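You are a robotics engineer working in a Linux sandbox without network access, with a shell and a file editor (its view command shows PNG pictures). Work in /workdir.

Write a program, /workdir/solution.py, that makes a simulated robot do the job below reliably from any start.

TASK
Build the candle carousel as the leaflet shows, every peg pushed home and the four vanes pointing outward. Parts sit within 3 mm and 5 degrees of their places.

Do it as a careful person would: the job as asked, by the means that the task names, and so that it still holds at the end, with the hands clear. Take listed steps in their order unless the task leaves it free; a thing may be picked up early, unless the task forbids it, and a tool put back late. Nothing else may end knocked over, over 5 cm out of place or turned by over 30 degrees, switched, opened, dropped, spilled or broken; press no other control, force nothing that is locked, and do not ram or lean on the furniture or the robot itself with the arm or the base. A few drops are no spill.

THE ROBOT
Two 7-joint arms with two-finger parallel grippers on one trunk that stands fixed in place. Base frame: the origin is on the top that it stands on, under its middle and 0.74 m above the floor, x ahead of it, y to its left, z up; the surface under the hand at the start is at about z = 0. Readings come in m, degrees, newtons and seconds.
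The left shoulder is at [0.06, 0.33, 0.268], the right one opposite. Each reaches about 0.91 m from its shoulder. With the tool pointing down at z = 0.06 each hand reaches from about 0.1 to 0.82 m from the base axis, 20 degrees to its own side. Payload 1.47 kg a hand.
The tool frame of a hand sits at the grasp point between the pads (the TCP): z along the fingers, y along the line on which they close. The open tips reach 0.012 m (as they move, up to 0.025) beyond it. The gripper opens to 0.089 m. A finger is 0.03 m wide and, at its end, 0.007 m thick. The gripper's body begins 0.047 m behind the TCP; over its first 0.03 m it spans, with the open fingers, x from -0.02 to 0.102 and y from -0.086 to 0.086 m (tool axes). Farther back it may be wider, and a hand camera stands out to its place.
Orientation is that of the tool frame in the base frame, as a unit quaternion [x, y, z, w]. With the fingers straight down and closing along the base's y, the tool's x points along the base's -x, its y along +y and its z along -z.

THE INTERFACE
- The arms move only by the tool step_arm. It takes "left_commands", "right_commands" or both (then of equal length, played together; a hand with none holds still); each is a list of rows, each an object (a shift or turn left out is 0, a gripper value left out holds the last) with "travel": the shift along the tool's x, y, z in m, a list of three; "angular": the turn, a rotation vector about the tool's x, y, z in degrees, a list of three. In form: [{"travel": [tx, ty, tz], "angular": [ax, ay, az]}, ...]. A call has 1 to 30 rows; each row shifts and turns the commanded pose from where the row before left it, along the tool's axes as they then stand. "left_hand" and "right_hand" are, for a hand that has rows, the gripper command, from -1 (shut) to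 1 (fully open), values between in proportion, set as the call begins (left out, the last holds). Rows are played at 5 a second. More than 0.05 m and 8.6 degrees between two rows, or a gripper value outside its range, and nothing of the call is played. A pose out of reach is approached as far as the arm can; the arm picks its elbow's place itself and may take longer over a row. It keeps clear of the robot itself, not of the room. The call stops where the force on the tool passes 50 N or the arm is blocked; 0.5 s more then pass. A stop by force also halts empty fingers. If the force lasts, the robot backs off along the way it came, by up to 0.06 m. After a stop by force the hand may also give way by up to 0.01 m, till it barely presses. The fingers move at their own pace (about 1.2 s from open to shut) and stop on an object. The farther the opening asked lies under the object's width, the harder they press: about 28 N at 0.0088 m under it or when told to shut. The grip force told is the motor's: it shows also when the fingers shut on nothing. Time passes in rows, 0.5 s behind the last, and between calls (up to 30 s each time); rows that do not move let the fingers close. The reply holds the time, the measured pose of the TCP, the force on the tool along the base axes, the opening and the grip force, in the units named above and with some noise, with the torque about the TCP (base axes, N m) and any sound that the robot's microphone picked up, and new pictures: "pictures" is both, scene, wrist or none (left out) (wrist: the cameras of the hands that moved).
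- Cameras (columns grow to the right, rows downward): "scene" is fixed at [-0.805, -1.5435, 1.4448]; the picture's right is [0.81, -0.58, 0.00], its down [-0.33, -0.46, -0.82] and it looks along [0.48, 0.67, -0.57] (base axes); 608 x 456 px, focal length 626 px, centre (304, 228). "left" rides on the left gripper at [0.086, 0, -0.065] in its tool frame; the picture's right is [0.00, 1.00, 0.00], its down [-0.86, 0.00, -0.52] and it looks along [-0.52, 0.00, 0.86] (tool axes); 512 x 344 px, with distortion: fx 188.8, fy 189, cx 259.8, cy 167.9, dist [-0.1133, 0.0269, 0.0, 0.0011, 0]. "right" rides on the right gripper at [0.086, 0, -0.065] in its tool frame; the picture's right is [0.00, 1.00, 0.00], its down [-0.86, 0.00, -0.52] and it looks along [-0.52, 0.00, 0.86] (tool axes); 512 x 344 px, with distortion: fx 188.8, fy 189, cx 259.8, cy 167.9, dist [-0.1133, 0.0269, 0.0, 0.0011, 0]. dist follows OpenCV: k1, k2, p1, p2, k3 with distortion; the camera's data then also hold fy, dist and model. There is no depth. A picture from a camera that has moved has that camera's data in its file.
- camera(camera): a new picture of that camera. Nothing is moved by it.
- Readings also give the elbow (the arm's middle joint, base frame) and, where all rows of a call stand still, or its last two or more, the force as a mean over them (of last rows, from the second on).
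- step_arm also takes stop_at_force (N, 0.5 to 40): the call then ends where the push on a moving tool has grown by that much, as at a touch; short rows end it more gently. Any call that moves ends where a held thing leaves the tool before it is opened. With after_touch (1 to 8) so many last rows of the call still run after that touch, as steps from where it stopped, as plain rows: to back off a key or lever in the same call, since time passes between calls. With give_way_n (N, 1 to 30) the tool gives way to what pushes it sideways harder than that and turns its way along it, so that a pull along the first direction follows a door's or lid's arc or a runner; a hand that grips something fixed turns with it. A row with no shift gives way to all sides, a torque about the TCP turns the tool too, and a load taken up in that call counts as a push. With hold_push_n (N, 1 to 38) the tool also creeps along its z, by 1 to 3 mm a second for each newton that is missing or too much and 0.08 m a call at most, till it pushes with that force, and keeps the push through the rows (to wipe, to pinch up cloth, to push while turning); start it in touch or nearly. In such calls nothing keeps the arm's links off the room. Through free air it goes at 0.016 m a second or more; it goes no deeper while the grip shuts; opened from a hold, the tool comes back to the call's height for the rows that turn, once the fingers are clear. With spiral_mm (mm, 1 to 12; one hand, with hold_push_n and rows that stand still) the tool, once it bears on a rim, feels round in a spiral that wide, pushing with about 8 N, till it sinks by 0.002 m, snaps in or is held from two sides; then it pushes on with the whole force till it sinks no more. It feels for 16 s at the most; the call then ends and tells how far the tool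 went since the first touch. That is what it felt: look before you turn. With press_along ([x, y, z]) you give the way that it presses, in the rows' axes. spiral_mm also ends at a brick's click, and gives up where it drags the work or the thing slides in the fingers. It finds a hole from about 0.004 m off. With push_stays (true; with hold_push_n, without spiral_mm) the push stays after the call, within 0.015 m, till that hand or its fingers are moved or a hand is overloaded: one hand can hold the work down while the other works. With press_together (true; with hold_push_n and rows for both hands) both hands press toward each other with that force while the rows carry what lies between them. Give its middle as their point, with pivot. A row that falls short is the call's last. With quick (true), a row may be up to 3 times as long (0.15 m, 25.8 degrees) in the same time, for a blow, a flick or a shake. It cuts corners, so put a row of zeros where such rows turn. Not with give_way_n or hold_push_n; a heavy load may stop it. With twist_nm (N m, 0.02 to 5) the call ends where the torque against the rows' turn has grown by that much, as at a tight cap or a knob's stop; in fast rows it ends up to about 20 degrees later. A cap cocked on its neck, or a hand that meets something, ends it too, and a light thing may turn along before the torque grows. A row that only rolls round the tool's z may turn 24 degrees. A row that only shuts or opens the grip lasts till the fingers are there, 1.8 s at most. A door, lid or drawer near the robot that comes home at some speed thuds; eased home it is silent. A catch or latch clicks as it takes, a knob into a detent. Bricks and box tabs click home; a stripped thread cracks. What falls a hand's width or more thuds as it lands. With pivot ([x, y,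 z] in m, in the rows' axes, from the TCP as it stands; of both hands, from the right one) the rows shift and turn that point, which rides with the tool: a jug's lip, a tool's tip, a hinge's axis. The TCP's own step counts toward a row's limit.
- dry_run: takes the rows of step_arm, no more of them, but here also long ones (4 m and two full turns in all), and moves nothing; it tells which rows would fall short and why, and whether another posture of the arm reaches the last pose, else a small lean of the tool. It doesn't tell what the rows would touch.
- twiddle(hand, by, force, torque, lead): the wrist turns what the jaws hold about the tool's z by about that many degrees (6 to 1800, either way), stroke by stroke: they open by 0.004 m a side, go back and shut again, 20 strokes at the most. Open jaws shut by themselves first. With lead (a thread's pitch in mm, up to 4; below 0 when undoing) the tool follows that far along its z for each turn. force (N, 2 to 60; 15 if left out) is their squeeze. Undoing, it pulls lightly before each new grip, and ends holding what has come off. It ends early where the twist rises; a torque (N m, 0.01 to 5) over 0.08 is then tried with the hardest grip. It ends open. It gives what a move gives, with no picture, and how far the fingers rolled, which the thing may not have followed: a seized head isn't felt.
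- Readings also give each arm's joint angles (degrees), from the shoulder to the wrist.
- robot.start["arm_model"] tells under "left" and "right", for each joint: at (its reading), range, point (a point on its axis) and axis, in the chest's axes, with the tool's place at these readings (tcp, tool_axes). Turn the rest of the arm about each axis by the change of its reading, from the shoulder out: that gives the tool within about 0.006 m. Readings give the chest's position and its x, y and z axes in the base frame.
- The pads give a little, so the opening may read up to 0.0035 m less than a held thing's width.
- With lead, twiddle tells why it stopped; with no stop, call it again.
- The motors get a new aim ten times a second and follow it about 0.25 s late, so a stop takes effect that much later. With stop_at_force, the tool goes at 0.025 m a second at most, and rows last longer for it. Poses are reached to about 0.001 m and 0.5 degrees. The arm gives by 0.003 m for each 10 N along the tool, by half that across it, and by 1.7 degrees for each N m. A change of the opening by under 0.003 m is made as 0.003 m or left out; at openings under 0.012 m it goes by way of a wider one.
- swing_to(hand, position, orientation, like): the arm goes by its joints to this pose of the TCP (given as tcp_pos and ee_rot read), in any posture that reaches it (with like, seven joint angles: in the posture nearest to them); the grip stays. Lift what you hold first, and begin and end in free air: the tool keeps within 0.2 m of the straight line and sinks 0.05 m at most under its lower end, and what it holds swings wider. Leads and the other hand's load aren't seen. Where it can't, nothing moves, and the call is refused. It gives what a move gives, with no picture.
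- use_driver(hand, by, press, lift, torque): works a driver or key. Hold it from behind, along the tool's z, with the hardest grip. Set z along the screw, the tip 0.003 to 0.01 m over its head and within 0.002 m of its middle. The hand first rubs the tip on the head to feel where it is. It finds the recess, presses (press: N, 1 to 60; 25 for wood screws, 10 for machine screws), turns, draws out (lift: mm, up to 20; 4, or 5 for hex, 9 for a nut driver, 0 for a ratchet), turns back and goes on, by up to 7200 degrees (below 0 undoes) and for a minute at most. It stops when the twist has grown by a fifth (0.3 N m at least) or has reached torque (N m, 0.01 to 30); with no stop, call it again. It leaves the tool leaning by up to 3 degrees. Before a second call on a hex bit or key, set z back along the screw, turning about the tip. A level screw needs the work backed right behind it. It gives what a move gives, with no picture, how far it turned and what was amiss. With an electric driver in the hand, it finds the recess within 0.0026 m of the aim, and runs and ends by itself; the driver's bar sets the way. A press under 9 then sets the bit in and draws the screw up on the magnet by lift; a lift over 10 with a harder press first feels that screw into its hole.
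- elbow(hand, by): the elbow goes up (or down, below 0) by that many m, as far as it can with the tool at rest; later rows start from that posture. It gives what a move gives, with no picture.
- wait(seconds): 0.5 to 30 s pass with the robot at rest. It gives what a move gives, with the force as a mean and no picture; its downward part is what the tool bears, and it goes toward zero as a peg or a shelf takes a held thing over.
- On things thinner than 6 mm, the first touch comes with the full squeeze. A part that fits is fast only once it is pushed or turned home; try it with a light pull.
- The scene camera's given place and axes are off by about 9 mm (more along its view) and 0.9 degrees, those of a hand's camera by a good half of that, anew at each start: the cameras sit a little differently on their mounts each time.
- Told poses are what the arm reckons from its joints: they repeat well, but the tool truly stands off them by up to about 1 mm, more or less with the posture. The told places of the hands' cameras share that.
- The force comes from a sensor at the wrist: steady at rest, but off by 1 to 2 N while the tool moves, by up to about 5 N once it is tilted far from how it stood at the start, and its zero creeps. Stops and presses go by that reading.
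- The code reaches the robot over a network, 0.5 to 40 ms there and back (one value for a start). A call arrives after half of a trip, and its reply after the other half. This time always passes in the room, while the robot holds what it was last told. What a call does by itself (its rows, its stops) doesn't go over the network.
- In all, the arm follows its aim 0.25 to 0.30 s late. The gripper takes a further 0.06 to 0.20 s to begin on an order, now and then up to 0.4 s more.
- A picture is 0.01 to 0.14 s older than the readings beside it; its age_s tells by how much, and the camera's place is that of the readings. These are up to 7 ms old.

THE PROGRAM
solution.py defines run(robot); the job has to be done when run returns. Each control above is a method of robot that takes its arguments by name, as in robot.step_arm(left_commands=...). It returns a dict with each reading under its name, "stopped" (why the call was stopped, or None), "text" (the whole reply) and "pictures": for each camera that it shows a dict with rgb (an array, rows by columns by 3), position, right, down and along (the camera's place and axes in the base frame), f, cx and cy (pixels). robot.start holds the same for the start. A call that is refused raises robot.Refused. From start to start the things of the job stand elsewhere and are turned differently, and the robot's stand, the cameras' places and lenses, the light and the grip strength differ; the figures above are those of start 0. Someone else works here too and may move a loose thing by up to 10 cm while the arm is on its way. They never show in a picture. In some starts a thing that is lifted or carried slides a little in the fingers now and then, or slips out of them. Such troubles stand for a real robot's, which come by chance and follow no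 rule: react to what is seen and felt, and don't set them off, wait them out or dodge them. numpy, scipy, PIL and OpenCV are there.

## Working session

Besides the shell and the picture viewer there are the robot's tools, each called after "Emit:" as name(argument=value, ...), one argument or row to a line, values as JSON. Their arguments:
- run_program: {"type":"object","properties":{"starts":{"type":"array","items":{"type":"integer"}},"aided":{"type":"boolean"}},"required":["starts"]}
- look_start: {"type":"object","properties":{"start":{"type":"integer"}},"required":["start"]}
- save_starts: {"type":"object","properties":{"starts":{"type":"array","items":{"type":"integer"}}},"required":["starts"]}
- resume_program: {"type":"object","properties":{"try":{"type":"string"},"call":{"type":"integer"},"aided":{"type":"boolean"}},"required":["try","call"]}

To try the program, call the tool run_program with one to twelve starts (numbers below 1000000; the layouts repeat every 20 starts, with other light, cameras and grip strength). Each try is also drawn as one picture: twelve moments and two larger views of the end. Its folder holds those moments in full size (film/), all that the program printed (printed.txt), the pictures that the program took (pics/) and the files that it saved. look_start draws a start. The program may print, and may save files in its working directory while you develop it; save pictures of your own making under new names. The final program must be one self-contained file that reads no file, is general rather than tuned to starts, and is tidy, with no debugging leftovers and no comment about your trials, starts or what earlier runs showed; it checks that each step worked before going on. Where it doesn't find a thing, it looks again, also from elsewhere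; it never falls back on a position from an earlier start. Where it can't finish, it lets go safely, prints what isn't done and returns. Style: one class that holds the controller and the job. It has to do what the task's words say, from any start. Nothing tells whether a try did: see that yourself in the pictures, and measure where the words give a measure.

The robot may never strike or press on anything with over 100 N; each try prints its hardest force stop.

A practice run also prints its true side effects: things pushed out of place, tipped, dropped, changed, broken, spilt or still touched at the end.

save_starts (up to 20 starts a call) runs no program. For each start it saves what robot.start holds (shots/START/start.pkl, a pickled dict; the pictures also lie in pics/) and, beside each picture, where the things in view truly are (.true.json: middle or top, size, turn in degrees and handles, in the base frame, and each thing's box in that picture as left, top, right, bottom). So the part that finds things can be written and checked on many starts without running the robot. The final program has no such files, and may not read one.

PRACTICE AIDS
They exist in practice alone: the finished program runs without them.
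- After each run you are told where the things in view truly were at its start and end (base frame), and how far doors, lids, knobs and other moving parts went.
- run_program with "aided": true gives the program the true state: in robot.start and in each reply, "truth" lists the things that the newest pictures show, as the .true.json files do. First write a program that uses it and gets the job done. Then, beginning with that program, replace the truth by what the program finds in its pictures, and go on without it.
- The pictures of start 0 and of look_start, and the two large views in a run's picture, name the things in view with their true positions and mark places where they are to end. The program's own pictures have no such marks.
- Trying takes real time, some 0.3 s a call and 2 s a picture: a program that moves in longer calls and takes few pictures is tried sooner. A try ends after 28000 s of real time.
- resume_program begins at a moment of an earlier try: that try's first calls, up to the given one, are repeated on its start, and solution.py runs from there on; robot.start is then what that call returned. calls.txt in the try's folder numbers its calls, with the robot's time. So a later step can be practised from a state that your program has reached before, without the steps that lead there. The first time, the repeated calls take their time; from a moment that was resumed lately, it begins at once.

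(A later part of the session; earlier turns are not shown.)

View /workdir/pics/a.png

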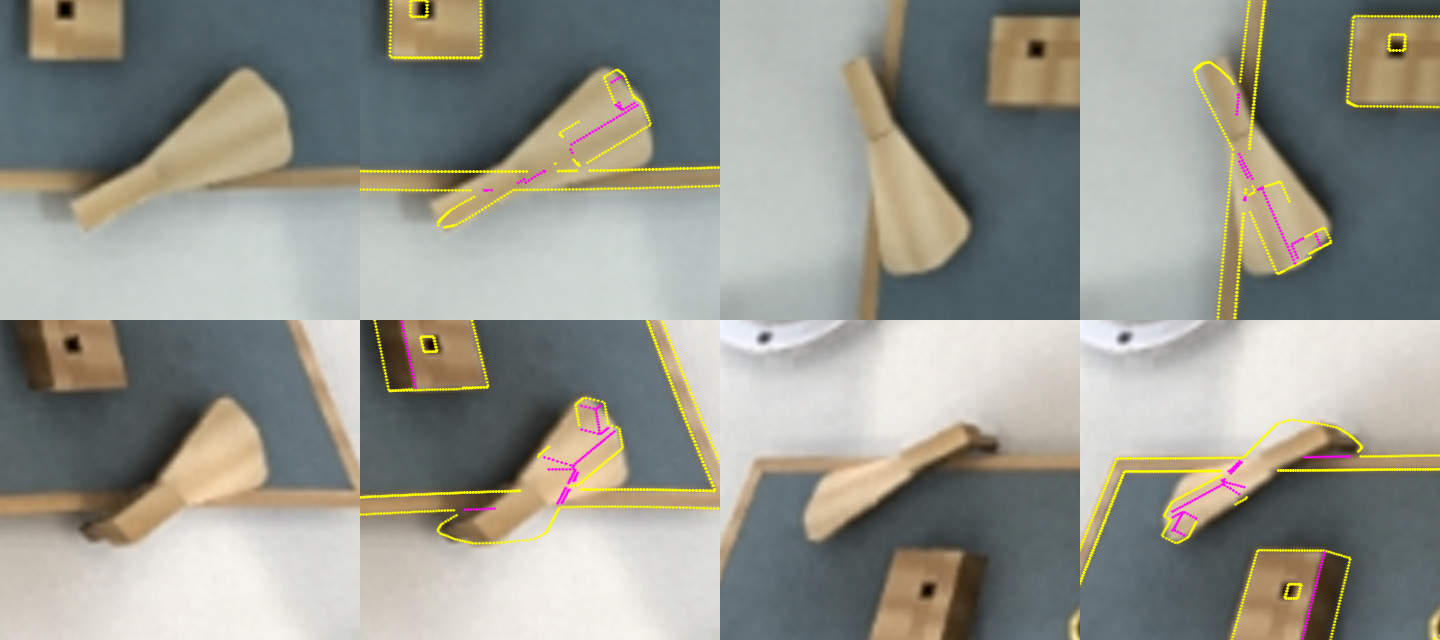

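```bash
cd /workdir && ls && wc -l src/*.py dev/*.py && cat build.py && cat src/a_head.py src/b_model.py
```

```text
build.py
dev
pics
runs
shots
solution.py
src
start0
tab.py
    94 src/a_head.py
   181 src/b_model.py
   189 src/c_parts.py
   227 src/d_see.py
   136 src/e_find.py
   109 src/f_plan.py
   575 src/g_job.py
    47 dev/ba.py
    32 dev/c1.py
    30 dev/c2.py
    14 dev/c3.py
    10 dev/c4.py
     5 dev/c5.py
    14 dev/e1.py
    23 dev/e2.py
    29 dev/e3.py
    23 dev/e4.py
    22 dev/e5.py
    22 dev/e6.py
    35 dev/e7.py
    27 dev/e8.py
    15 dev/e9.py
     5 dev/ed.py
    28 dev/geo.py
   113 dev/hook.py
    96 dev/kit.py
    73 dev/lab.py
    26 dev/p1.py
    19 dev/p2.py
    15 dev/p3.py
    14 dev/p4.py
    10 dev/p5.py
    48 dev/p6.py
    77 dev/refine.py
    23 dev/s1.py
    17 dev/s2.py
    43 dev/shapes.py
    15 dev/show.py
    12 dev/t1.py
     6 dev/t2.py
     7 dev/t3.py
    22 dev/t4.py
    13 dev/t5.py
     8 dev/t6.py
     6 dev/t7.py
    13 dev/v.py
    12 dev/x1.py
    18 dev/x2.py
  2598 total
import glob,sys
s=''.join(open(f).read() for f in sorted(glob.glob('/workdir/src/[a-g]_*.py')))
if len(sys.argv)>1:
    s+=f"\n\nHOOK={sys.argv[1]!r}\nexec(compile(open('/workdir/dev/hook.py').read(),'hook.py','exec'))\n"
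open('/workdir/solution.py','w').write(s); compile(s,'solution.py','exec'); print(len(s.split('\n')),'lines')
"""Builds the candle carousel with the two hand cameras and the wrist force sensors.

Every part is a small model of convex solids.  A model is found in the pictures by colour and
then fitted to their edges; the same fit calibrates the cameras and measures how a part sits
in the fingers.  Lengths are in millimetres, angles in degrees, poses are 4 x 4 matrices.
"""
import functools
import heapq
import itertools
from types import SimpleNamespace as Record

import cv2
import numpy as np
from scipy import ndimage
from scipy.spatial import ConvexHull
from scipy.spatial.transform import Rotation


# ------------------------------------------------------------------ poses

X, Y, Z = np.eye(3)


def shift(x=0.0, y=0.0, z=0.0):
    pose = np.eye(4)
    pose[:3, 3] = x, y, z
    return pose


def turn(axis, degrees):
    """Rotation about 'x', 'y', 'z' or about a unit vector."""
    if isinstance(axis, str):
        axis = np.eye(3)["xyz".index(axis)]
    pose = np.eye(4)
    pose[:3, :3] = cv2.Rodrigues(np.radians(degrees) * np.asarray(axis, float))[0]
    return pose


def turns(axis, *angles):
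    return [turn(axis, angle) for angle in angles]


def from_twist(twist):
    """Pose from a shift and a rotation vector."""
    pose = turn(twist[3:], 1.0)
    pose[:3, 3] = twist[:3]
    return pose


def to_twist(pose):
    return np.r_[pose[:3, 3], Rotation.from_matrix(pose[:3, :3]).as_rotvec(degrees=True)]


def inverse(pose):
    result = np.eye(4)
    result[:3, :3] = pose[:3, :3].T
    result[:3, 3] = -pose[:3, :3].T @ pose[:3, 3]
    return result


def rigid(pose):
    """The nearest pose whose axes are square to each other."""
    left, _, right = np.linalg.svd(pose[:3, :3])
    result = shift(*pose[:3, 3])
    result[:3, :3] = left @ right
    return result


def apart(a, b):
    """Distance and angle between two poses."""
    return np.linalg.norm(to_twist(inverse(a) @ b).reshape(2, 3), axis=1)


def carry(pose, points):
    return np.asarray(points, float) @ pose[:3, :3].T + pose[:3, 3]


def unit(vectors):
    return vectors / np.maximum(np.linalg.norm(vectors, axis=-1, keepdims=True), 1e-9)


def heading(vector):
    return np.degrees(np.arctan2(vector[1], vector[0]))


def wrap(angle, period=360.0):
    return (angle + period / 2) % period - period / 2


def lean(pose):
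    """Angle between a pose's z axis and the vertical."""
    return np.degrees(np.arccos(np.clip(pose[2, 2], -1, 1)))


# ------------------------------------------------------------------ models

UNKNOWN, TABLE, FELT, WOOD, BROWN, GREEN, RED, BRASS, WAX, HOLE, STEEL, HAND = range(12)
SPACING = 1.5


def turned(profile, stuff, at=(0, 0)):
    """Cones about an upright axis through the (radius, height) pairs of a profile."""
    return [Record(cone=(*at, z0, z1, r0, r1), stuff=stuff)
            for (r0, z0), (r1, z1) in zip(profile, profile[1:]) if z1 > z0]


def disc(radius, low, high, stuff, at=(0, 0)):
    return turned([(radius, low), (radius, high)], stuff, at)


def block(xs, ys, zs, stuff):
    return [Record(corners=np.array(list(itertools.product(xs, ys, zs)), float), stuff=stuff)]


def round_hole(radius, z, at=(0, 0)):
    return disc(radius, z - 0.03, z + 0.03, HOLE, at)


def square_hole(half, z, at):
    return block((at[0] - half, at[0] + half), (at[1] - half, at[1] + half), (z - 0.03, z + 0.03), HOLE)


def faces_and_edges(corners):
    hull = ConvexHull(corners)
    edges = {tuple(sorted(np.delete(face, k)))
             for i, face in enumerate(hull.simplices) for k, j in enumerate(hull.neighbors[i])
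             if hull.equations[i, :3] @ hull.equations[j, :3] < 0.9999}
    return np.unique(hull.equations.round(6), axis=0), sorted(edges)


def model(*groups):
    """Joins solids into a model with samples along all lines that can show as edges."""
    solids = [solid for group in groups for solid in group]
    cones = [solid for solid in solids if hasattr(solid, "cone")]
    flats = [solid for solid in solids if hasattr(solid, "corners")]
    points, tangents, flanks, planes, balls, rims = [], [], [], [], [], set()

    def stations(length):
        count = max(1, round(length / SPACING))
        return (np.arange(count) + 0.5) / count

    for solid in cones:
        x, y, z0, z1, r0, r1 = solid.cone
        balls.append([x, y, (z0 + z1) / 2, np.hypot(max(r0, r1), (z1 - z0) / 2)])
        thin = int(z1 - z0 < 0.1)
        for radius, z in ((r0, z0), (r1, z1))[thin:]:
            if radius > 1 and (x, y, radius, z) not in rims:
                rims.add((x, y, radius, z))
                angle = 2 * np.pi * stations(2 * np.pi * radius)
                cos, sin = np.cos(angle), np.sin(angle)
                points.append(np.c_[x + radius * cos, y + radius * sin, z + 0 * cos])
                tangents.append(np.c_[-sin, cos, 0 * cos])
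        if not thin:
            flanks += [(x, y, z0 + s * (z1 - z0), r0 + s * (r1 - r0), (r1 - r0) / (z1 - z0))
                       for s in stations(z1 - z0)]
    for solid in flats:
        faces, edges = faces_and_edges(solid.corners)
        planes.append(faces)
        middle = solid.corners.mean(0)
        balls.append([*middle, np.linalg.norm(solid.corners - middle, axis=1).max()])
        for a, b in (solid.corners[list(edge)] for edge in edges):
            if np.linalg.norm(b - a) > 1:
                along = stations(np.linalg.norm(b - a))[:, None]
                points.append(a + along * (b - a))
                tangents.append(unit(b - a) + 0 * along)
    points = np.vstack(points)
    middle = (points.min(0) + points.max(0)) / 2
    return Record(cones=[solid.cone for solid in cones], planes=planes, balls=np.array(balls),
                  stuff=[solid.stuff for solid in cones + flats], points=points,
                  tangents=np.vstack(tangents), flanks=np.array(flanks).reshape(-1, 5), middle=middle,
                  half=points.max(0) - middle, radius=np.linalg.norm(points - middle, axis=1).max() + 2)


def hit_cone(cone, eye, rays):
    """Depths at which rays enter a cone, and the normals there."""
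    x, y, z0, z1, r0, r1 = cone
    slope = (r1 - r0) / (z1 - z0)
    ex, ey, radius = eye[0] - x, eye[1] - y, r0 + slope * (eye[2] - z0)
    a = rays[:, 0] ** 2 + rays[:, 1] ** 2 - (slope * rays[:, 2]) ** 2
    b = ex * rays[:, 0] + ey * rays[:, 1] - slope * radius * rays[:, 2]
    with np.errstate(all="ignore"):
        side = (-b - np.sqrt(b * b - a * (ex * ex + ey * ey - radius * radius))) / a
        height = eye[2] + side * rays[:, 2]
        side = np.where((height >= z0) & (height <= z1) & (side > 0), side, np.inf)
        down = rays[:, 2] < 0
        cap = (np.where(down, z1, z0) - eye[2]) / rays[:, 2]
        on_cap = np.hypot(ex + cap * rays[:, 0], ey + cap * rays[:, 1]) <= np.where(down, r1, r0)
        cap = np.where(on_cap & (cap > 0), cap, np.inf)
    depth = np.minimum(side, cap)
    reach = np.where(np.isfinite(depth), depth, 0)[:, None]
    normal = unit(np.c_[unit([ex, ey] + reach * rays[:, :2]), np.full(len(rays), -slope)])
    normal[cap < side] = np.outer(np.where(down, 1, -1), [0, 0, 1])[cap < side]
    return depth, normal


def hit_planes(planes, eye, rays):
    """Depths at which rays enter a convex solid with flat faces, and the normals there."""
    rate = rays @ planes[:, :3].T
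    rate[np.abs(rate) < 1e-12] = 1e-12
    depth = -(planes[:, :3] @ eye + planes[:, 3]) / rate
    entry = np.where(rate < 0, depth, -np.inf)
    near, far = entry.max(1), np.where(rate > 0, depth, np.inf).min(1)
    return np.where((near <= far) & (near > 0), near, np.inf), planes[entry.argmax(1), :3]


def cast(placed, rays):
    """What rays from a camera meet first; placed holds (model, pose in the camera's frame)."""
    hit = Record(depth=np.full(len(rays), np.inf), owner=np.full(len(rays), -1),
                 stuff=np.full(len(rays), UNKNOWN), normal=np.zeros((len(rays), 3)))

    def through(ball, radius, directions):
        return np.flatnonzero(directions @ ball > np.sqrt(ball @ ball - radius ** 2)
                              if ball @ ball > radius ** 2 else np.ones(len(directions), bool))

    for owner, (shape, pose) in enumerate(placed):
        close = through(carry(pose, shape.middle), shape.radius, rays)
        if not len(close):
            continue
        eye, local = inverse(pose)[:3, 3], rays[close] @ pose[:3, :3]
        for k, solid in enumerate(shape.cones + shape.planes):
            some = through(shape.balls[k, :3] - eye, shape.balls[k, 3], local)
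            if len(some):
                depth, normal = (hit_cone if k < len(shape.cones) else hit_planes)(solid, eye, local[some])
                first = depth < hit.depth[close[some]]
                index = close[some[first]]
                hit.depth[index], hit.owner[index], hit.stuff[index] = depth[first], owner, shape.stuff[k]
                hit.normal[index] = normal[first] @ pose[:3, :3].T
    return hit


def outline(shape, eye):
    """Edge samples of a model with the outlines that its cones show to an eye."""
    x, y, z, radius, slope = shape.flanks.T
    away = np.hypot(eye[0] - x, eye[1] - y)
    cos = (radius + slope * (eye[2] - z)) / np.maximum(away, 1e-6)
    seen = np.abs(cos) < 1
    points, tangents = [shape.points], [shape.tangents]
    for side in (-1, 1):
        angle = np.arctan2(eye[1] - y, eye[0] - x) + side * np.arccos(np.clip(cos, -1, 1))
        points.append(np.c_[x + radius * np.cos(angle), y + radius * np.sin(angle), z][seen])
        tangents.append(unit(np.c_[slope * np.cos(angle), slope * np.sin(angle), 1 + 0 * z])[seen])
    return np.vstack(points), np.vstack(tangents)




def clearance(shape, pose, points, limit=30.0):
    """Distances, up to a limit, from points to a model; below zero inside it.  Holes count as filled."""
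    local = carry(inverse(pose), points)
    result = np.full(len(local), limit)
    close = np.flatnonzero((np.abs(local - shape.middle) < shape.half + limit).all(1))
    if len(close):
        local = local[close]
        gaps = [result[close]] + [(local @ faces[:, :3].T + faces[:, 3]).max(1) for faces in shape.planes]
        if shape.cones:
            x, y, z0, z1, r0, r1 = np.array(shape.cones).T[..., None]
            z = local[:, 2]
            aside = np.hypot(local[:, 0] - x, local[:, 1] - y) - r0 - (r1 - r0) * np.clip((z - z0) / (z1 - z0), 0, 1)
            beyond = np.maximum(z0 - z, z - z1)
            gaps.append(np.where((aside > 0) & (beyond > 0), np.hypot(aside, beyond), np.maximum(aside, beyond)).min(0))
        result[close] = np.min(gaps, axis=0)
    return result


def skin(shape, eyes, count):
    """Points of a model's surface as seen from several eyes, with their normals and stuffs."""
    random, found = np.random.default_rng(0), []
    for eye in eyes:
        aims = random.uniform(shape.points.min(0), shape.points.max(0), (4 * count, 3))
        rays = unit(aims - eye)
        hit = cast([(shape, shift(*-eye))], rays)
        met = hit.owner == 0
        found.append(np.c_[eye + hit.depth[met, None] * rays[met], hit.normal[met], hit.stuff[met]])
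    found = random.permutation(np.vstack(found))[:count]
    return found[:, :3], found[:, 3:6], found[:, 6].astype(int)
```

```bash
cd /workdir && cat src/c_parts.py src/d_see.py
```

```text
# ------------------------------------------------------------------ the kit

SOCKETS = [(-50, 0), (50, 0)]
CUPS = [(x, y) for x in (-43.8, 43.8) for y in (-52.1, 52.1)]
VANE_RACK = [(-75 + 60 * k, -183) for k in range(4)]
CANDLE_RACK = [(-60, 140 + 45 * k) for k in range(4)]
PILLAR_RACK = [(25, 215), (25, 270)]
SPINDLE_RACK = (30, 140)
FELT_LEVEL, BASE_LEVEL = 12.0, 16.0

BOARD = model(
    block((-150, 150), (-330, 330), (0, 11.95), WOOD), block((-142.5, 142.5), (-322.5, 322.5), (11.9, 12), FELT),
    block((-95.2, 125.3), (-209.2, -171.2), (12, 27), WOOD), *[square_hole(3.5, 27, at) for at in VANE_RACK],
    block((-75.1, -45.1), (120.2, 295.3), (12, 24), WOOD), *[round_hole(7.3, 24, at) for at in CANDLE_RACK],
    block((10, 40), (195.3, 290.3), (12, 27), WOOD), *[round_hole(4.3, 27, at) for at in PILLAR_RACK],
    disc(20, 12, 27.2, WOOD, SPINDLE_RACK), round_hole(2.8, 27.2, SPINDLE_RACK))
BASE = model(
    turned([(86, 2.5), (86, 10), (82, 16.1)], BROWN), disc(9, 16.1, 28, BRASS), round_hole(2.7, 28),
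    *[disc(12, 16.1, 31, GREEN, at) + round_hole(4.1, 31, at) for at in SOCKETS],
    *[turned([(13.8, 16.1), (13.8, 19.7), (10.1, 19.7), (10.1, 30.6)], BRASS, at) + round_hole(7.1, 30.6, at)
      for at in CUPS])
SPINDLE = model(
    turned([(1.2, 0), (2, 1.5), (2, 16)], STEEL), disc(29, 16, 21, WOOD),
    turned([(3.9, 21), (3.9, 154.8), (2.3, 154.8), (2.3, 178.5), (1.2, 180)], BRASS),
    *[turned([(7.7, 26), (0.5, 60.3)], GREEN, carry(turn("z", angle), (19, 0, 0))[:2]) for angle in (30, 150, 270)])
PILLAR_HALF = [(2.8, 0), (3.9, 1.5), (3.9, 14), (8, 14), (8, 25.3), (5.6, 29.5), (7.7, 33), (5.8, 37), (7.5, 55)]
PILLAR = model(turned(PILLAR_HALF + [(7.9, 69)] + [(r, 138 - z) for r, z in PILLAR_HALF[::-1]], WOOD))
YOKE = model(block((-64, 64), (-12, 12), (0, 16), GREEN),
             *[round_hole(4.2, z, (x, 0)) for x in (-50, 0, 50) for z in (0, 16)])
CANDLE = model(turned([(6.1, 0), (7.15, 1.1), (7.15, 66.7), (0.8, 75)], WAX))
HUB = model(disc(28.5, 0, 20, RED), round_hole(2.4, 0), round_hole(2.4, 20),
            *[square_hole(3.5, 20, at) for at in ((18, 0), (0, 18), (-18, 0), (0, -18))])
BLADE_HALF = [(30.5, 8.0), (81, 22.6), (86.6, 20.9), (91, 9.7), (93, 0)]
BLADE_FRAME = shift(z=5.7) @ turn("x", 27)
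BLADE = carry(BLADE_FRAME, [(x, side * y, z) for x, y in BLADE_HALF for side in (-1, 1) for z in (-0.7, 0.7)])
VANE = model(block((-5, 30.5), (-6, 6), (0, 11.4), WOOD), block((-3.4, 3.4), (-3.4, 3.4), (-14, 0), WOOD),
             [Record(corners=np.unique(BLADE, axis=0), stuff=WOOD)])


# ------------------------------------------------------------------ the robot and its surroundings

DOWN = np.diag([-1.0, 1.0, -1.0, 1.0])
MOUNT = shift(86, 0, -65) @ turn("y", -31.13) @ turn("z", 90)
MOUNT_SPREAD = (5, 5, 12, 0.7, 0.7, 0.7)
ARM_SPREAD = (0.5, 0.5, 0.5, 0.1, 0.1, 0.1)
WIDE_OPEN = 89.0

# Boxes round a finger (from its tip) and round the rest of the hand, each with the pitch of its test points.
FINGER_BOXES = [((-15.5, 15.5), (0, 8), (-18, 0), 3), ((-15.5, 15.5), (0, 14), (-48, -18), 5),
                ((-19, 19), (3, 25), (-62, -36), 8), ((-19, 19), (15, 42), (-80, -46), 8)]
BODY_BOXES = [((-25, 25), (-52, 52), (-64, -47), 9), ((-38, 38), (-54, 54), (-150, -64), 13),
              ((70, 104), (-15, 15), (-90, -47), 9), ((35, 95), (-15, 15), (-125, -75), 15),
              ((-55, -35), (-18, 18), (-120, -85), 15), ((-48, 48), (-48, 48), (-290, -150), 24)]
FINGER = model(*[block(*box[:3], HAND) for box in FINGER_BOXES])
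BODY = model(*[block(*box[:3], HAND) for box in BODY_BOXES])
PALM = model(block((-38, 38), (-60, 60), (-120, -47), HAND))
STAND = model(block((-150, 900), (-700, 700), (-40, 0), UNKNOWN), disc(70, 0, 700, UNKNOWN, (-10, 0)),
              disc(66, 0, 300, UNKNOWN, (60, 330)), disc(66, 0, 300, UNKNOWN, (60, -330)))


def bank(foot, ys, top):
    """The room taken by something that leans back from beyond the board's far rim."""
    return [Record(stuff=UNKNOWN, corners=np.array(
        [(x, y, z) for y in ys for x, z in ((foot, 0), (foot + 0.36 * top, top), (400, top), (400, 0))], float))]


BEYOND = model(bank(155, (-450, 80), 275), bank(180, (80, 400), 110))


def finger_reach(opening):
    """How far the fingertips stand beyond the TCP."""
    return 25.0 - 13.0 * (max(opening, 0) / WIDE_OPEN) ** 2.3


def finger_poses(opening):
    tip = shift(0, opening / 2, finger_reach(opening))
    return [tip, turn("z", 180) @ tip]


def hand_solids(opening, body=PALM):
    return [(FINGER, pose) for pose in finger_poses(opening)] + [(body, np.eye(4))]


def shell(boxes):
    """Grids of points on the faces of boxes."""
    points = []
    for *sides, pitch in boxes:
        grid = np.array(list(itertools.product(*[np.linspace(a, b, int(np.ceil((b - a) / pitch)) + 1) for a, b in sides])))
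        points.append(grid[(grid[..., None] == np.array(sides)).any((1, 2))])
    return np.vstack(points)


TIP_POINTS, LINK_POINTS, BODY_POINTS = shell(FINGER_BOXES[:2]), shell(FINGER_BOXES[2:]), shell(BODY_BOXES)


@functools.lru_cache
def hand_points(opening):
    """Test points on the fingertips, and on the rest of the hand."""
    poses = finger_poses(opening)
    return (np.vstack([carry(pose, TIP_POINTS) for pose in poses]),
            np.vstack([carry(pose, LINK_POINTS) for pose in poses] + [BODY_POINTS]))


@functools.lru_cache
def hand_corners(opening):
    points = np.vstack(hand_points(opening))
    return points[ConvexHull(points).vertices]


# ------------------------------------------------------------------ kinds of part

def about(shape, pose):
    """A turn about a model's middle."""
    return shift(*shape.middle) @ pose @ shift(*-shape.middle)


def resting(shape, attitude):
    """A model in an attitude with its middle over the origin and its foot on z = 0."""
    x, y, _ = carry(attitude, shape.middle)
    return shift(-x, -y, -carry(attitude, shape.points)[:, 2].min()) @ attitude


def grips(site, closing, width, cost=0.0, depths=(4,), final=True):
    """Grasps of a site from all sides.  The site lies a depth up the pads, at their middle or near a corner.

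    A final grasp is fit for setting the part into its seat; the others only for handing it over.
    """
    closing, found = np.asarray(closing, float), []
    first = unit(np.cross(closing, np.cross(X if abs(closing[2]) > 0.99 else -Z, closing)))
    places = [(depth, 0) for depth in depths] + [(depths[-1], -10), (depths[-1], 10)]
    for angle, flip, (rank, (depth, aside)) in itertools.product(range(0, 360, 15), (1, -1), enumerate(places)):
        pose = shift(*site)
        along = carry(turn(closing, angle), first)
        pose[:3, :3] = np.c_[np.cross(flip * closing, along), flip * closing, along]
        found.append(Record(pose=pose @ shift(-aside, 0, depth - finger_reach(width)), width=width, site=np.array(site),
                            cost=cost + 1.5 * min(rank, 2), final=final and along[2] < -0.2))
    return found


def make_kind(name, shape, stuff, attitudes, twins=(), count=1, grasps=(), seats=(), racks=(), folds=1, reversible=False,
              entry=14, hover=12, aside=0, play=(0.3, 0.3, 0.3, 1, 1, 1), cell=3, yaw_step=15, levels=(0, 6, 12, 20, 28),
              spread=(8, 8, 5, 10, 10, 15)):
    """What is known of a kind of part.

    attitudes: how it can lie; twins: turns that leave it looking much the same; folds, reversible: its symmetry;
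    entry: how far over its seat it begins to engage; hover, aside: where the camera sees it and its seat;
    play: how it can move when seated; the rest steers the search for it.
    """
    rests = [resting(shape, attitude) for attitude in attitudes]
    ceiling = min(max(carry(rest, shape.points)[:, 2].max() for rest in rests) + levels[-1] + 2 * cell, 150)
    symmetries = [spin @ about(shape, flip) for spin in turns("z", *np.arange(folds) * 360 / folds)
                  for flip in turns("x", 0, 180)[:1 + reversible]]
    return Record(name=name, model=shape, stuff=stuff, rests=rests, twins=[about(shape, twin) for twin in twins],
                  count=count, grasps=grasps, seats=seats, racks=racks, folds=folds, reversible=reversible,
                  symmetries=np.array(symmetries), entry=entry, hover=hover, aside=aside, play=play, cell=cell,
                  yaw_step=yaw_step, levels=levels, spread=spread, ceiling=ceiling)


ROUND = 24
KINDS = {kind.name: kind for kind in (
    make_kind("board", BOARD, FELT, turns("y", 0), cell=6, yaw_step=3, levels=(0,), spread=(20, 20, 0.01, 0.01, 0.01, 5)),
    make_kind("base", BASE, BROWN, turns("y", 0), turns("z", -8, 8), cell=4, yaw_step=5, levels=(14.5,),
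              spread=(20, 20, 1, 0.5, 0.5, 10)),
    make_kind("spindle", SPINDLE, GREEN, turns("y", 0, 99.6), turns("z", 30, 60, 90), folds=ROUND, entry=12,
              grasps=grips((0, 0, 143), Y, 7.8, depths=(9, 4)) + grips((0, 0, 95), Y, 7.8, 3, depths=(9, 4)),
              seats=[shift(z=16)], racks=[shift(*SPINDLE_RACK, FELT_LEVEL) @ turn("z", -90)], play=(0.4, 0.4, 0.3, 4, 4, 20)),
    make_kind("pillar", PILLAR, WOOD, turns("y", 0, 78, 90), count=2, folds=ROUND, reversible=True, yaw_step=10,
              grasps=grips((0, 0, 108), Y, 16, depths=(15, 4)) + grips((0, 0, 69), Y, 16, 4),
              seats=[shift(*at, 17) for at in SOCKETS], racks=[shift(*at, FELT_LEVEL + 1) for at in PILLAR_RACK]),
    make_kind("yoke", YOKE, GREEN, turns("y", 0, 12, 90) + turns("x", 90), turns("x", 45, 90), folds=2, reversible=True,
              yaw_step=10, entry=55, aside=30, seats=[shift(z=141)],
              grasps=grips((0, 0, 8), Y, 24) + grips((44, 0, 8), Y, 24, final=False) + grips((44, 0, 8), Z, 16, final=False)),
    make_kind("candle", CANDLE, WAX, turns("y", 0, 75, 90, 105), turns("x", 180), count=4, folds=ROUND, entry=15,
              grasps=grips((0, 0, 56), Y, 14, depths=(8, 4)) + grips((0, 0, 14), Y, 14, final=False),
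              seats=[shift(*at, 16) for at in CUPS], racks=[shift(*at, FELT_LEVEL) for at in CANDLE_RACK]),
    make_kind("hub", HUB, RED, turns("y", 0, 90), turns("z", 15, 30, 45, 60, 75) + turns("x", 180), folds=4, entry=25,
              hover=38, seats=[shift(z=171) @ turn("z", 45)], play=(0.5, 0.5, 0.4, 1, 1, 10),
              grasps=[grasp for spin in turns("z", 0, 22.5, 45, 67.5) for grasp in grips((0, 0, 10), spin[:3, 1], 57, depths=(5,))
                      + grips(17 * spin[:3, 0] + 10 * Z, Z, 20, depths=(8,), final=False)]),
    make_kind("vane", VANE, WOOD, [pitch @ roll for pitch in turns("y", -12, 0, 12) for roll in turns("x", *range(0, 360, 30))],
              turns("x", *range(30, 360, 30)), count=4, entry=14, spread=(8, 8, 5, 20, 20, 15), play=(0.4, 0.4, 0.6, 1.5, 3, 3),
              seats=[spin @ shift(18, 0, 20) for spin in turns("z", 0, 90, 180, 270)],
              racks=[shift(*at, 28.3) @ turn("z", -90) @ turn("y", 3) for at in VANE_RACK],
              grasps=grips((11, 0, 5.6), Y, 12, depths=(3.5,))
              + grips(carry(BLADE_FRAME, (72, -10, 0)), BLADE_FRAME[:3, 2], 1.6, final=False)
              + grips(carry(BLADE_FRAME, (72, 10, 0)), BLADE_FRAME[:3, 2], 1.6, final=False)
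              + grips((0, 0, -8), X, 6.6, 2, final=False) + grips((0, 0, -8), Y, 6.6, 2, final=False)
              + grips((21, 0, 5.6), Z, 11.2, 4, depths=(3,), final=False)))}
ORDER = ("spindle", "pillar", "yoke", "candle", "hub", "vane")
# ------------------------------------------------------------------ pictures

# Tint, warmth and lightness from log RGB, and their mean and spread for each stuff.
SHADE = np.array([[1.0, -1.5, 0.5], [0.045, 1.045, -0.955], [1 / 3, 1 / 3, 1 / 3]])
COLOURS = {TABLE: ((0.00, -0.01, -0.33), (0.02, 0.03, 0.22)), FELT: ((-0.10, -0.17, -1.0), (0.025, 0.035, 0.22)),
           WOOD: ((0.03, 0.18, -0.68), (0.03, 0.06, 0.3)), BROWN: ((0.27, 0.10, -1.2), (0.05, 0.1, 0.25)),
           GREEN: ((-0.58, 0.17, -1.3), (0.15, 0.08, 0.35)), RED: ((0.78, -0.10, -1.1), (0.18, 0.07, 0.35)),
           BRASS: ((-0.03, 0.60, -1.3), (0.12, 0.22, 0.45)), WAX: ((-0.015, 0.05, -0.48), (0.02, 0.025, 0.25)),
           HAND: ((0.0, -0.2, -1.9), (0.07, 0.1, 0.3))}


def likeness(shades, widen=1.0):
    """For each shade, how likely it is to belong to each stuff."""
    odds = np.zeros((HAND + 1, len(shades)), np.float32)
    for stuff, (mean, spread) in COLOURS.items():
        distance = (shades - np.float32(mean)) ** 2 @ np.float32(spread) ** -2 / widen ** 2
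        odds[stuff] = (1 + distance / 12) ** -8 / np.prod(spread) / widen ** 3
    odds /= odds.sum(0) + 3.0
    odds[[UNKNOWN, HOLE, STEEL, HAND]] = 1
    return odds


def shades_of(colours):
    return np.float32(np.log(colours + 0.06) @ SHADE.T)


def make_view(rgb, lens, tool, camera, opening):
    """A picture with the likeness of every pixel.  The colour cast is taken from the felt and the table,
    and what lies in the shadow between the fingers may be of a lighter stuff than it looks."""
    image = np.float32(rgb) / 255
    colours = cv2.GaussianBlur(image, (0, 0), 0.7).reshape(-1, 3)
    some, tinge = shades_of(colours[::37]), np.zeros(3, np.float32)
    for widen in (3, 3, 2, 2, 1.5, 1.5, 1, 1):
        odds = likeness(some - tinge, widen)
        tinge = sum(odds[k] @ (some - np.float32(COLOURS[k][0])) for k in (FELT, TABLE)) / (odds[[FELT, TABLE]].sum() + 20)
    odds = likeness(shades_of(colours) - tinge)
    if opening < 65:
        rays = pixel_rays(lens, image.shape[:2]).reshape(-1, 3) @ camera.mount[:3, :3].T
        _, y, z = (camera.mount[:3, 3] - rays * camera.mount[0, 3] / np.minimum(rays[:, :1], -1e-3)).T
        shadow = np.flatnonzero((np.abs(y) < opening / 2 + 3) & (z < finger_reach(opening) + 6))
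        for gain in (1.7, 3, 5):
            odds[:, shadow] = np.maximum(odds[:, shadow], likeness(shades_of(gain * colours[shadow]) - tinge))
    return Record(image=image, looks=np.uint8(255 * odds).reshape(-1, *image.shape[:2]), lens=lens, tool=tool,
                  slack=np.eye(4), camera=camera, opening=opening)


def colour_at(view, stuff, pixels):
    height, width = view.image.shape[:2]
    column, row = (np.clip(pixels[..., k] + 0.5, 0, size - 1).astype(int) for k, size in enumerate((width, height)))
    return view.looks[stuff, row, column] / np.float32(255)


def project(view, points):
    """Pixels of points in the camera's frame; far outside the picture for those out of view."""
    fx, fy, cx, cy, k1, k2, p1, p2, k3 = view.lens
    depth = np.maximum(points[..., 2], 1e-3)
    a, b = np.clip(points[..., 0] / depth, -4, 4), np.clip(points[..., 1] / depth, -4, 4)
    r = a * a + b * b
    gain = 1 + r * (k1 + r * (k2 + r * k3))
    pixels = np.stack([fx * (a * gain + 2 * p1 * a * b + p2 * (r + 2 * a * a)) + cx,
                       fy * (b * gain + p1 * (r + 2 * b * b) + 2 * p2 * a * b) + cy], -1)
    pixels[points[..., 2] < 5] = -1e4
    return pixels


@functools.lru_cache
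def pixel_rays(lens, size):
    fx, fy, cx, cy, *bend = lens
    grid = np.float32(np.mgrid[:size[0], :size[1]][::-1].reshape(2, -1).T)
    flat = cv2.undistortPoints(grid[:, None], np.array([[fx, 0, cx], [0, fy, cy], [0, 0, 1]]), np.array(bend))[:, 0]
    return unit(np.c_[flat, np.ones(len(flat))]).reshape(*size, 3)


def within(view, pixels, border=2):
    height, width = view.image.shape[:2]
    return ((pixels > border) & (pixels < [width - 1 - border, height - 1 - border])).all(-1)


def sample(image, pixels, how=cv2.INTER_LINEAR):
    """Values of an image at an array of pixels."""
    flat = pixels.reshape(-1, 2).astype(np.float32)
    padded = np.resize(flat, (len(flat) // 1024 + 1, 1024, 2))
    values = cv2.remap(image, padded, None, how, borderMode=cv2.BORDER_REPLICATE)
    return values.reshape(-1, *image.shape[2:])[:len(flat)].reshape(*pixels.shape[:-1], *image.shape[2:])


def camera_pose(view):
    return view.tool @ view.slack @ view.camera.mount


def in_camera(view, thing):
    """Pose of a thing in a view's camera frame; a held thing's pose is kept in the tool's frame."""
    return inverse(view.camera.mount if thing.held else camera_pose(view)) @ thing.pose


def staged(view, things):
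    return [(thing.model, in_camera(view, thing)) for thing in things] + \
           [(shape, inverse(view.camera.mount) @ pose) for shape, pose in hand_solids(view.opening)]


def visible_edges(view, things, owner, most=900):
    """Edge samples of things[owner] that a view shows, with the stuff on their two sides."""
    placed = staged(view, things)
    shape, pose = placed[owner]
    local, tangents = outline(shape, inverse(pose)[:3, 3])
    points, tangents = carry(pose, local), tangents @ pose[:3, :3].T
    pixels = project(view, points)
    pitch = np.linalg.norm(project(view, points + SPACING * tangents) - pixels, axis=1)
    keep = np.flatnonzero(within(view, pixels, 4) & (pitch > 0.2))
    keep = keep[cast(placed, unit(points[keep])).depth > np.linalg.norm(points[keep], axis=1) - 0.5]
    points, tangents = points[keep], tangents[keep]
    reach = np.linalg.norm(points, axis=1)
    across = unit(np.cross(tangents, points)) * (points[:, 2:] ** 2 / reach[:, None] / view.lens[0])
    a, b, wide_a, wide_b = (cast(placed, unit(points + k * across)) for k in (-0.4, 0.4, -2.0, 2.0))
    step = np.abs(np.minimum(a.depth, 1e4) - np.minimum(b.depth, 1e4)) > 6
    crease = (a.normal * b.normal).sum(1) < 0.6
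    good = ((a.owner == owner) | (b.owner == owner)) & ((a.stuff != b.stuff) | step | crease)
    for side in (wide_a, wide_b):
        good &= (side.stuff != HAND) | (side.depth > reach + 3)
    good &= (a.stuff == wide_a.stuff) & (b.stuff == wide_b.stuff)
    weight = np.minimum(pitch[keep] / 2, 1) * np.where(a.stuff != b.stuff, 1, np.where(step, 0.4, 0.2))
    good = np.flatnonzero(good)
    stride = len(good) // most + 1
    good = good[::stride]
    return Record(points=local[keep[good]], tangents=tangents[good] @ pose[:3, :3],
                  across=across[good] @ pose[:3, :3], weight=np.minimum(weight[good] * stride, 1),
                  sides=np.c_[a.stuff, b.stuff][good], own=np.c_[a.owner, b.owner][good] == owner)


def edge_frames(view, pose, edges):
    """Pixels and picture normals of edge samples at a pose."""
    points = carry(pose, edges.points)
    pixels = project(view, points)
    along = unit(project(view, points + 0.1 * edges.tangents @ pose[:3, :3].T) - pixels)
    normals = np.c_[-along[:, 1], along[:, 0]]
    across = project(view, points + edges.across @ pose[:3, :3].T) - pixels
    return pixels, normals * np.sign((normals * across).sum(1))[:, None]


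def find_edges(view, pixels, normals, edges, reach):
    """Offset along each normal to the best step between the expected colours, and its quality."""
    offsets = np.arange(-np.ceil(reach) - 2, np.ceil(reach) + 2.1, 0.5)
    line = pixels[:, None] + offsets[:, None] * normals[:, None]
    along = np.c_[-normals[:, 1], normals[:, 0]][:, None]
    profile = sum(sample(view.image, line + k * along, cv2.INTER_CUBIC) for k in (-0.8, 0, 0.8)) / 3
    change = profile[:, 4:-2] - profile[:, 2:-4]
    grey = change.mean(2)
    strength = np.sqrt(grey ** 2 + 4 * ((change - grey[..., None]) ** 2).mean(2))
    before, here, after = strength[:, :-2], strength[:, 1:-1], strength[:, 2:]
    offsets = offsets[4:-4]
    contrast = here / (profile[:, 4:-4].mean(2) + 0.15)
    quality = ((here >= before) & (here > after)) * contrast ** 2 / (contrast ** 2 + 0.05 ** 2)
    first, second = (colour_at(view, edges.sides[:, k, None], line) for k in (0, 1))
    doubt = np.where(edges.own, 0.85, 0.4)
    match = (1 - doubt[:, :1] * (1 - first[:, :-8])) * (1 - doubt[:, 1:] * (1 - second[:, 8:]))
    swapped = np.maximum(first[:, 8:] - first[:, :-8], 0) + np.maximum(second[:, :-8] - second[:, 8:], 0)
    quality *= np.sqrt(match) * np.maximum(1 - swapped, 0.05)
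    rank = quality * contrast ** 0.3 * np.exp(-(offsets / reach) ** 2)
    best = np.arange(len(pixels)), rank.argmax(1)
    bend = np.minimum(before[best] - 2 * here[best] + after[best], -1e-9)
    return offsets[best[1]] + 0.25 * np.clip((before[best] - after[best]) / bend, -1, 1), quality[best]


def make_thing(kind, pose, held=False):
    return Record(kind=kind, model=kind.model, pose=pose, held=held, home=False)


def free(thing, spread, pivot=None, prior=None, riders=()):
    """Lets a fit move a thing, and its riders with it, by about spread along and about the outer axes."""
    prior = thing.pose if prior is None else prior
    pivot = carry(prior, thing.model.middle) if pivot is None else pivot
    return Record(holder=thing, key="pose", prior=prior, spread=spread, frame=inverse(prior) @ shift(*pivot), riders=riders)


def free_mount(camera):
    return Record(holder=camera, key="mount", prior=MOUNT, spread=MOUNT_SPREAD, frame=np.eye(4), riders=())


def free_view(view):
    return Record(holder=view, key="slack", prior=np.eye(4), spread=ARM_SPREAD, frame=np.eye(4), riders=())


def fit(views, things, slots, reaches=(4, 2.5, 1.5)):
    """Moves what the slots set free till the things' edges lie on those of the pictures.

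    Each free thing gets a score: the share of its visible edges that was found.
    """
    column = {id(mover): k for k, slot in enumerate(slots) for mover in (slot.holder, *slot.riders)}
    stiffness = np.concatenate([np.asarray(slot.spread, float) ** -2 for slot in slots])
    owners = [k for k, thing in enumerate(things) if id(thing) in column]
    for reach in reaches:
        pairs = [(view, things[k], visible_edges(view, things, k)) for view in views for k in owners]
        pairs = [pair for pair in pairs if len(pair[2].points) > 3]
        for _ in range(2):
            marks = []
            for view, thing, edges in pairs:
                pixels, normals = edge_frames(view, in_camera(view, thing), edges)
                offset, quality = find_edges(view, pixels, normals, edges, reach)
                marks.append((pixels + offset[:, None] * normals, normals, quality))
            for softness in (reach / 2, reach / 3):
                hessian = np.diag(stiffness)
                pull = -stiffness * np.concatenate([to_twist(
                    inverse(slot.prior @ slot.frame) @ getattr(slot.holder, slot.key) @ slot.frame) for slot in slots])
                tally = {id(things[k]): np.zeros(2) for k in owners}
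                for (view, thing, edges), (targets, normals, quality) in zip(pairs, marks):
                    slot = slots[column[id(thing)]]
                    points = carry(in_camera(view, thing), edges.points)
                    pixels = project(view, points + 0.01 * np.eye(4, 3, -1)[:, None])
                    error = ((targets - pixels[0]) * normals).sum(1)
                    slope = ((pixels[1:] - pixels[0]) * normals).sum(2).T / 0.01
                    frames = [(thing, in_camera(view, slot.holder) @ slot.frame, 1), (view.camera, np.eye(4), -1)]
                    frames += [] if thing.held else [(view, inverse(view.camera.mount), -1)]
                    frames = [frame for frame in frames if id(frame[0]) in column]
                    jacobian = np.hstack([sign * np.c_[slope @ frame[:3, :3], np.radians(
                        np.cross(points - frame[:3, 3], slope) @ frame[:3, :3])] for _, frame, sign in frames])
                    index = np.concatenate([6 * column[id(frame[0])] + np.arange(6) for frame in frames])
                    weight = edges.weight * quality / (1 + (error / softness) ** 2) ** 2
                    hessian[np.ix_(index, index)] += jacobian.T @ (jacobian * weight[:, None])
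                    pull[index] += jacobian.T @ (weight * error)
                    tally[id(thing)] += edges.weight @ (quality / (1 + (error / 0.9) ** 4)), edges.weight.sum()
                for slot, twist in zip(slots, np.linalg.solve(hessian, pull).reshape(-1, 6)):
                    frame = getattr(slot.holder, slot.key) @ slot.frame
                    for mover in (slot.holder, *slot.riders):
                        setattr(mover, slot.key, rigid(frame @ from_twist(twist) @ inverse(frame) @ getattr(mover, slot.key)))
    for k in owners:
        found, things[k].shown = tally[id(things[k])]
        things[k].score = found / max(things[k].shown, 10)
```

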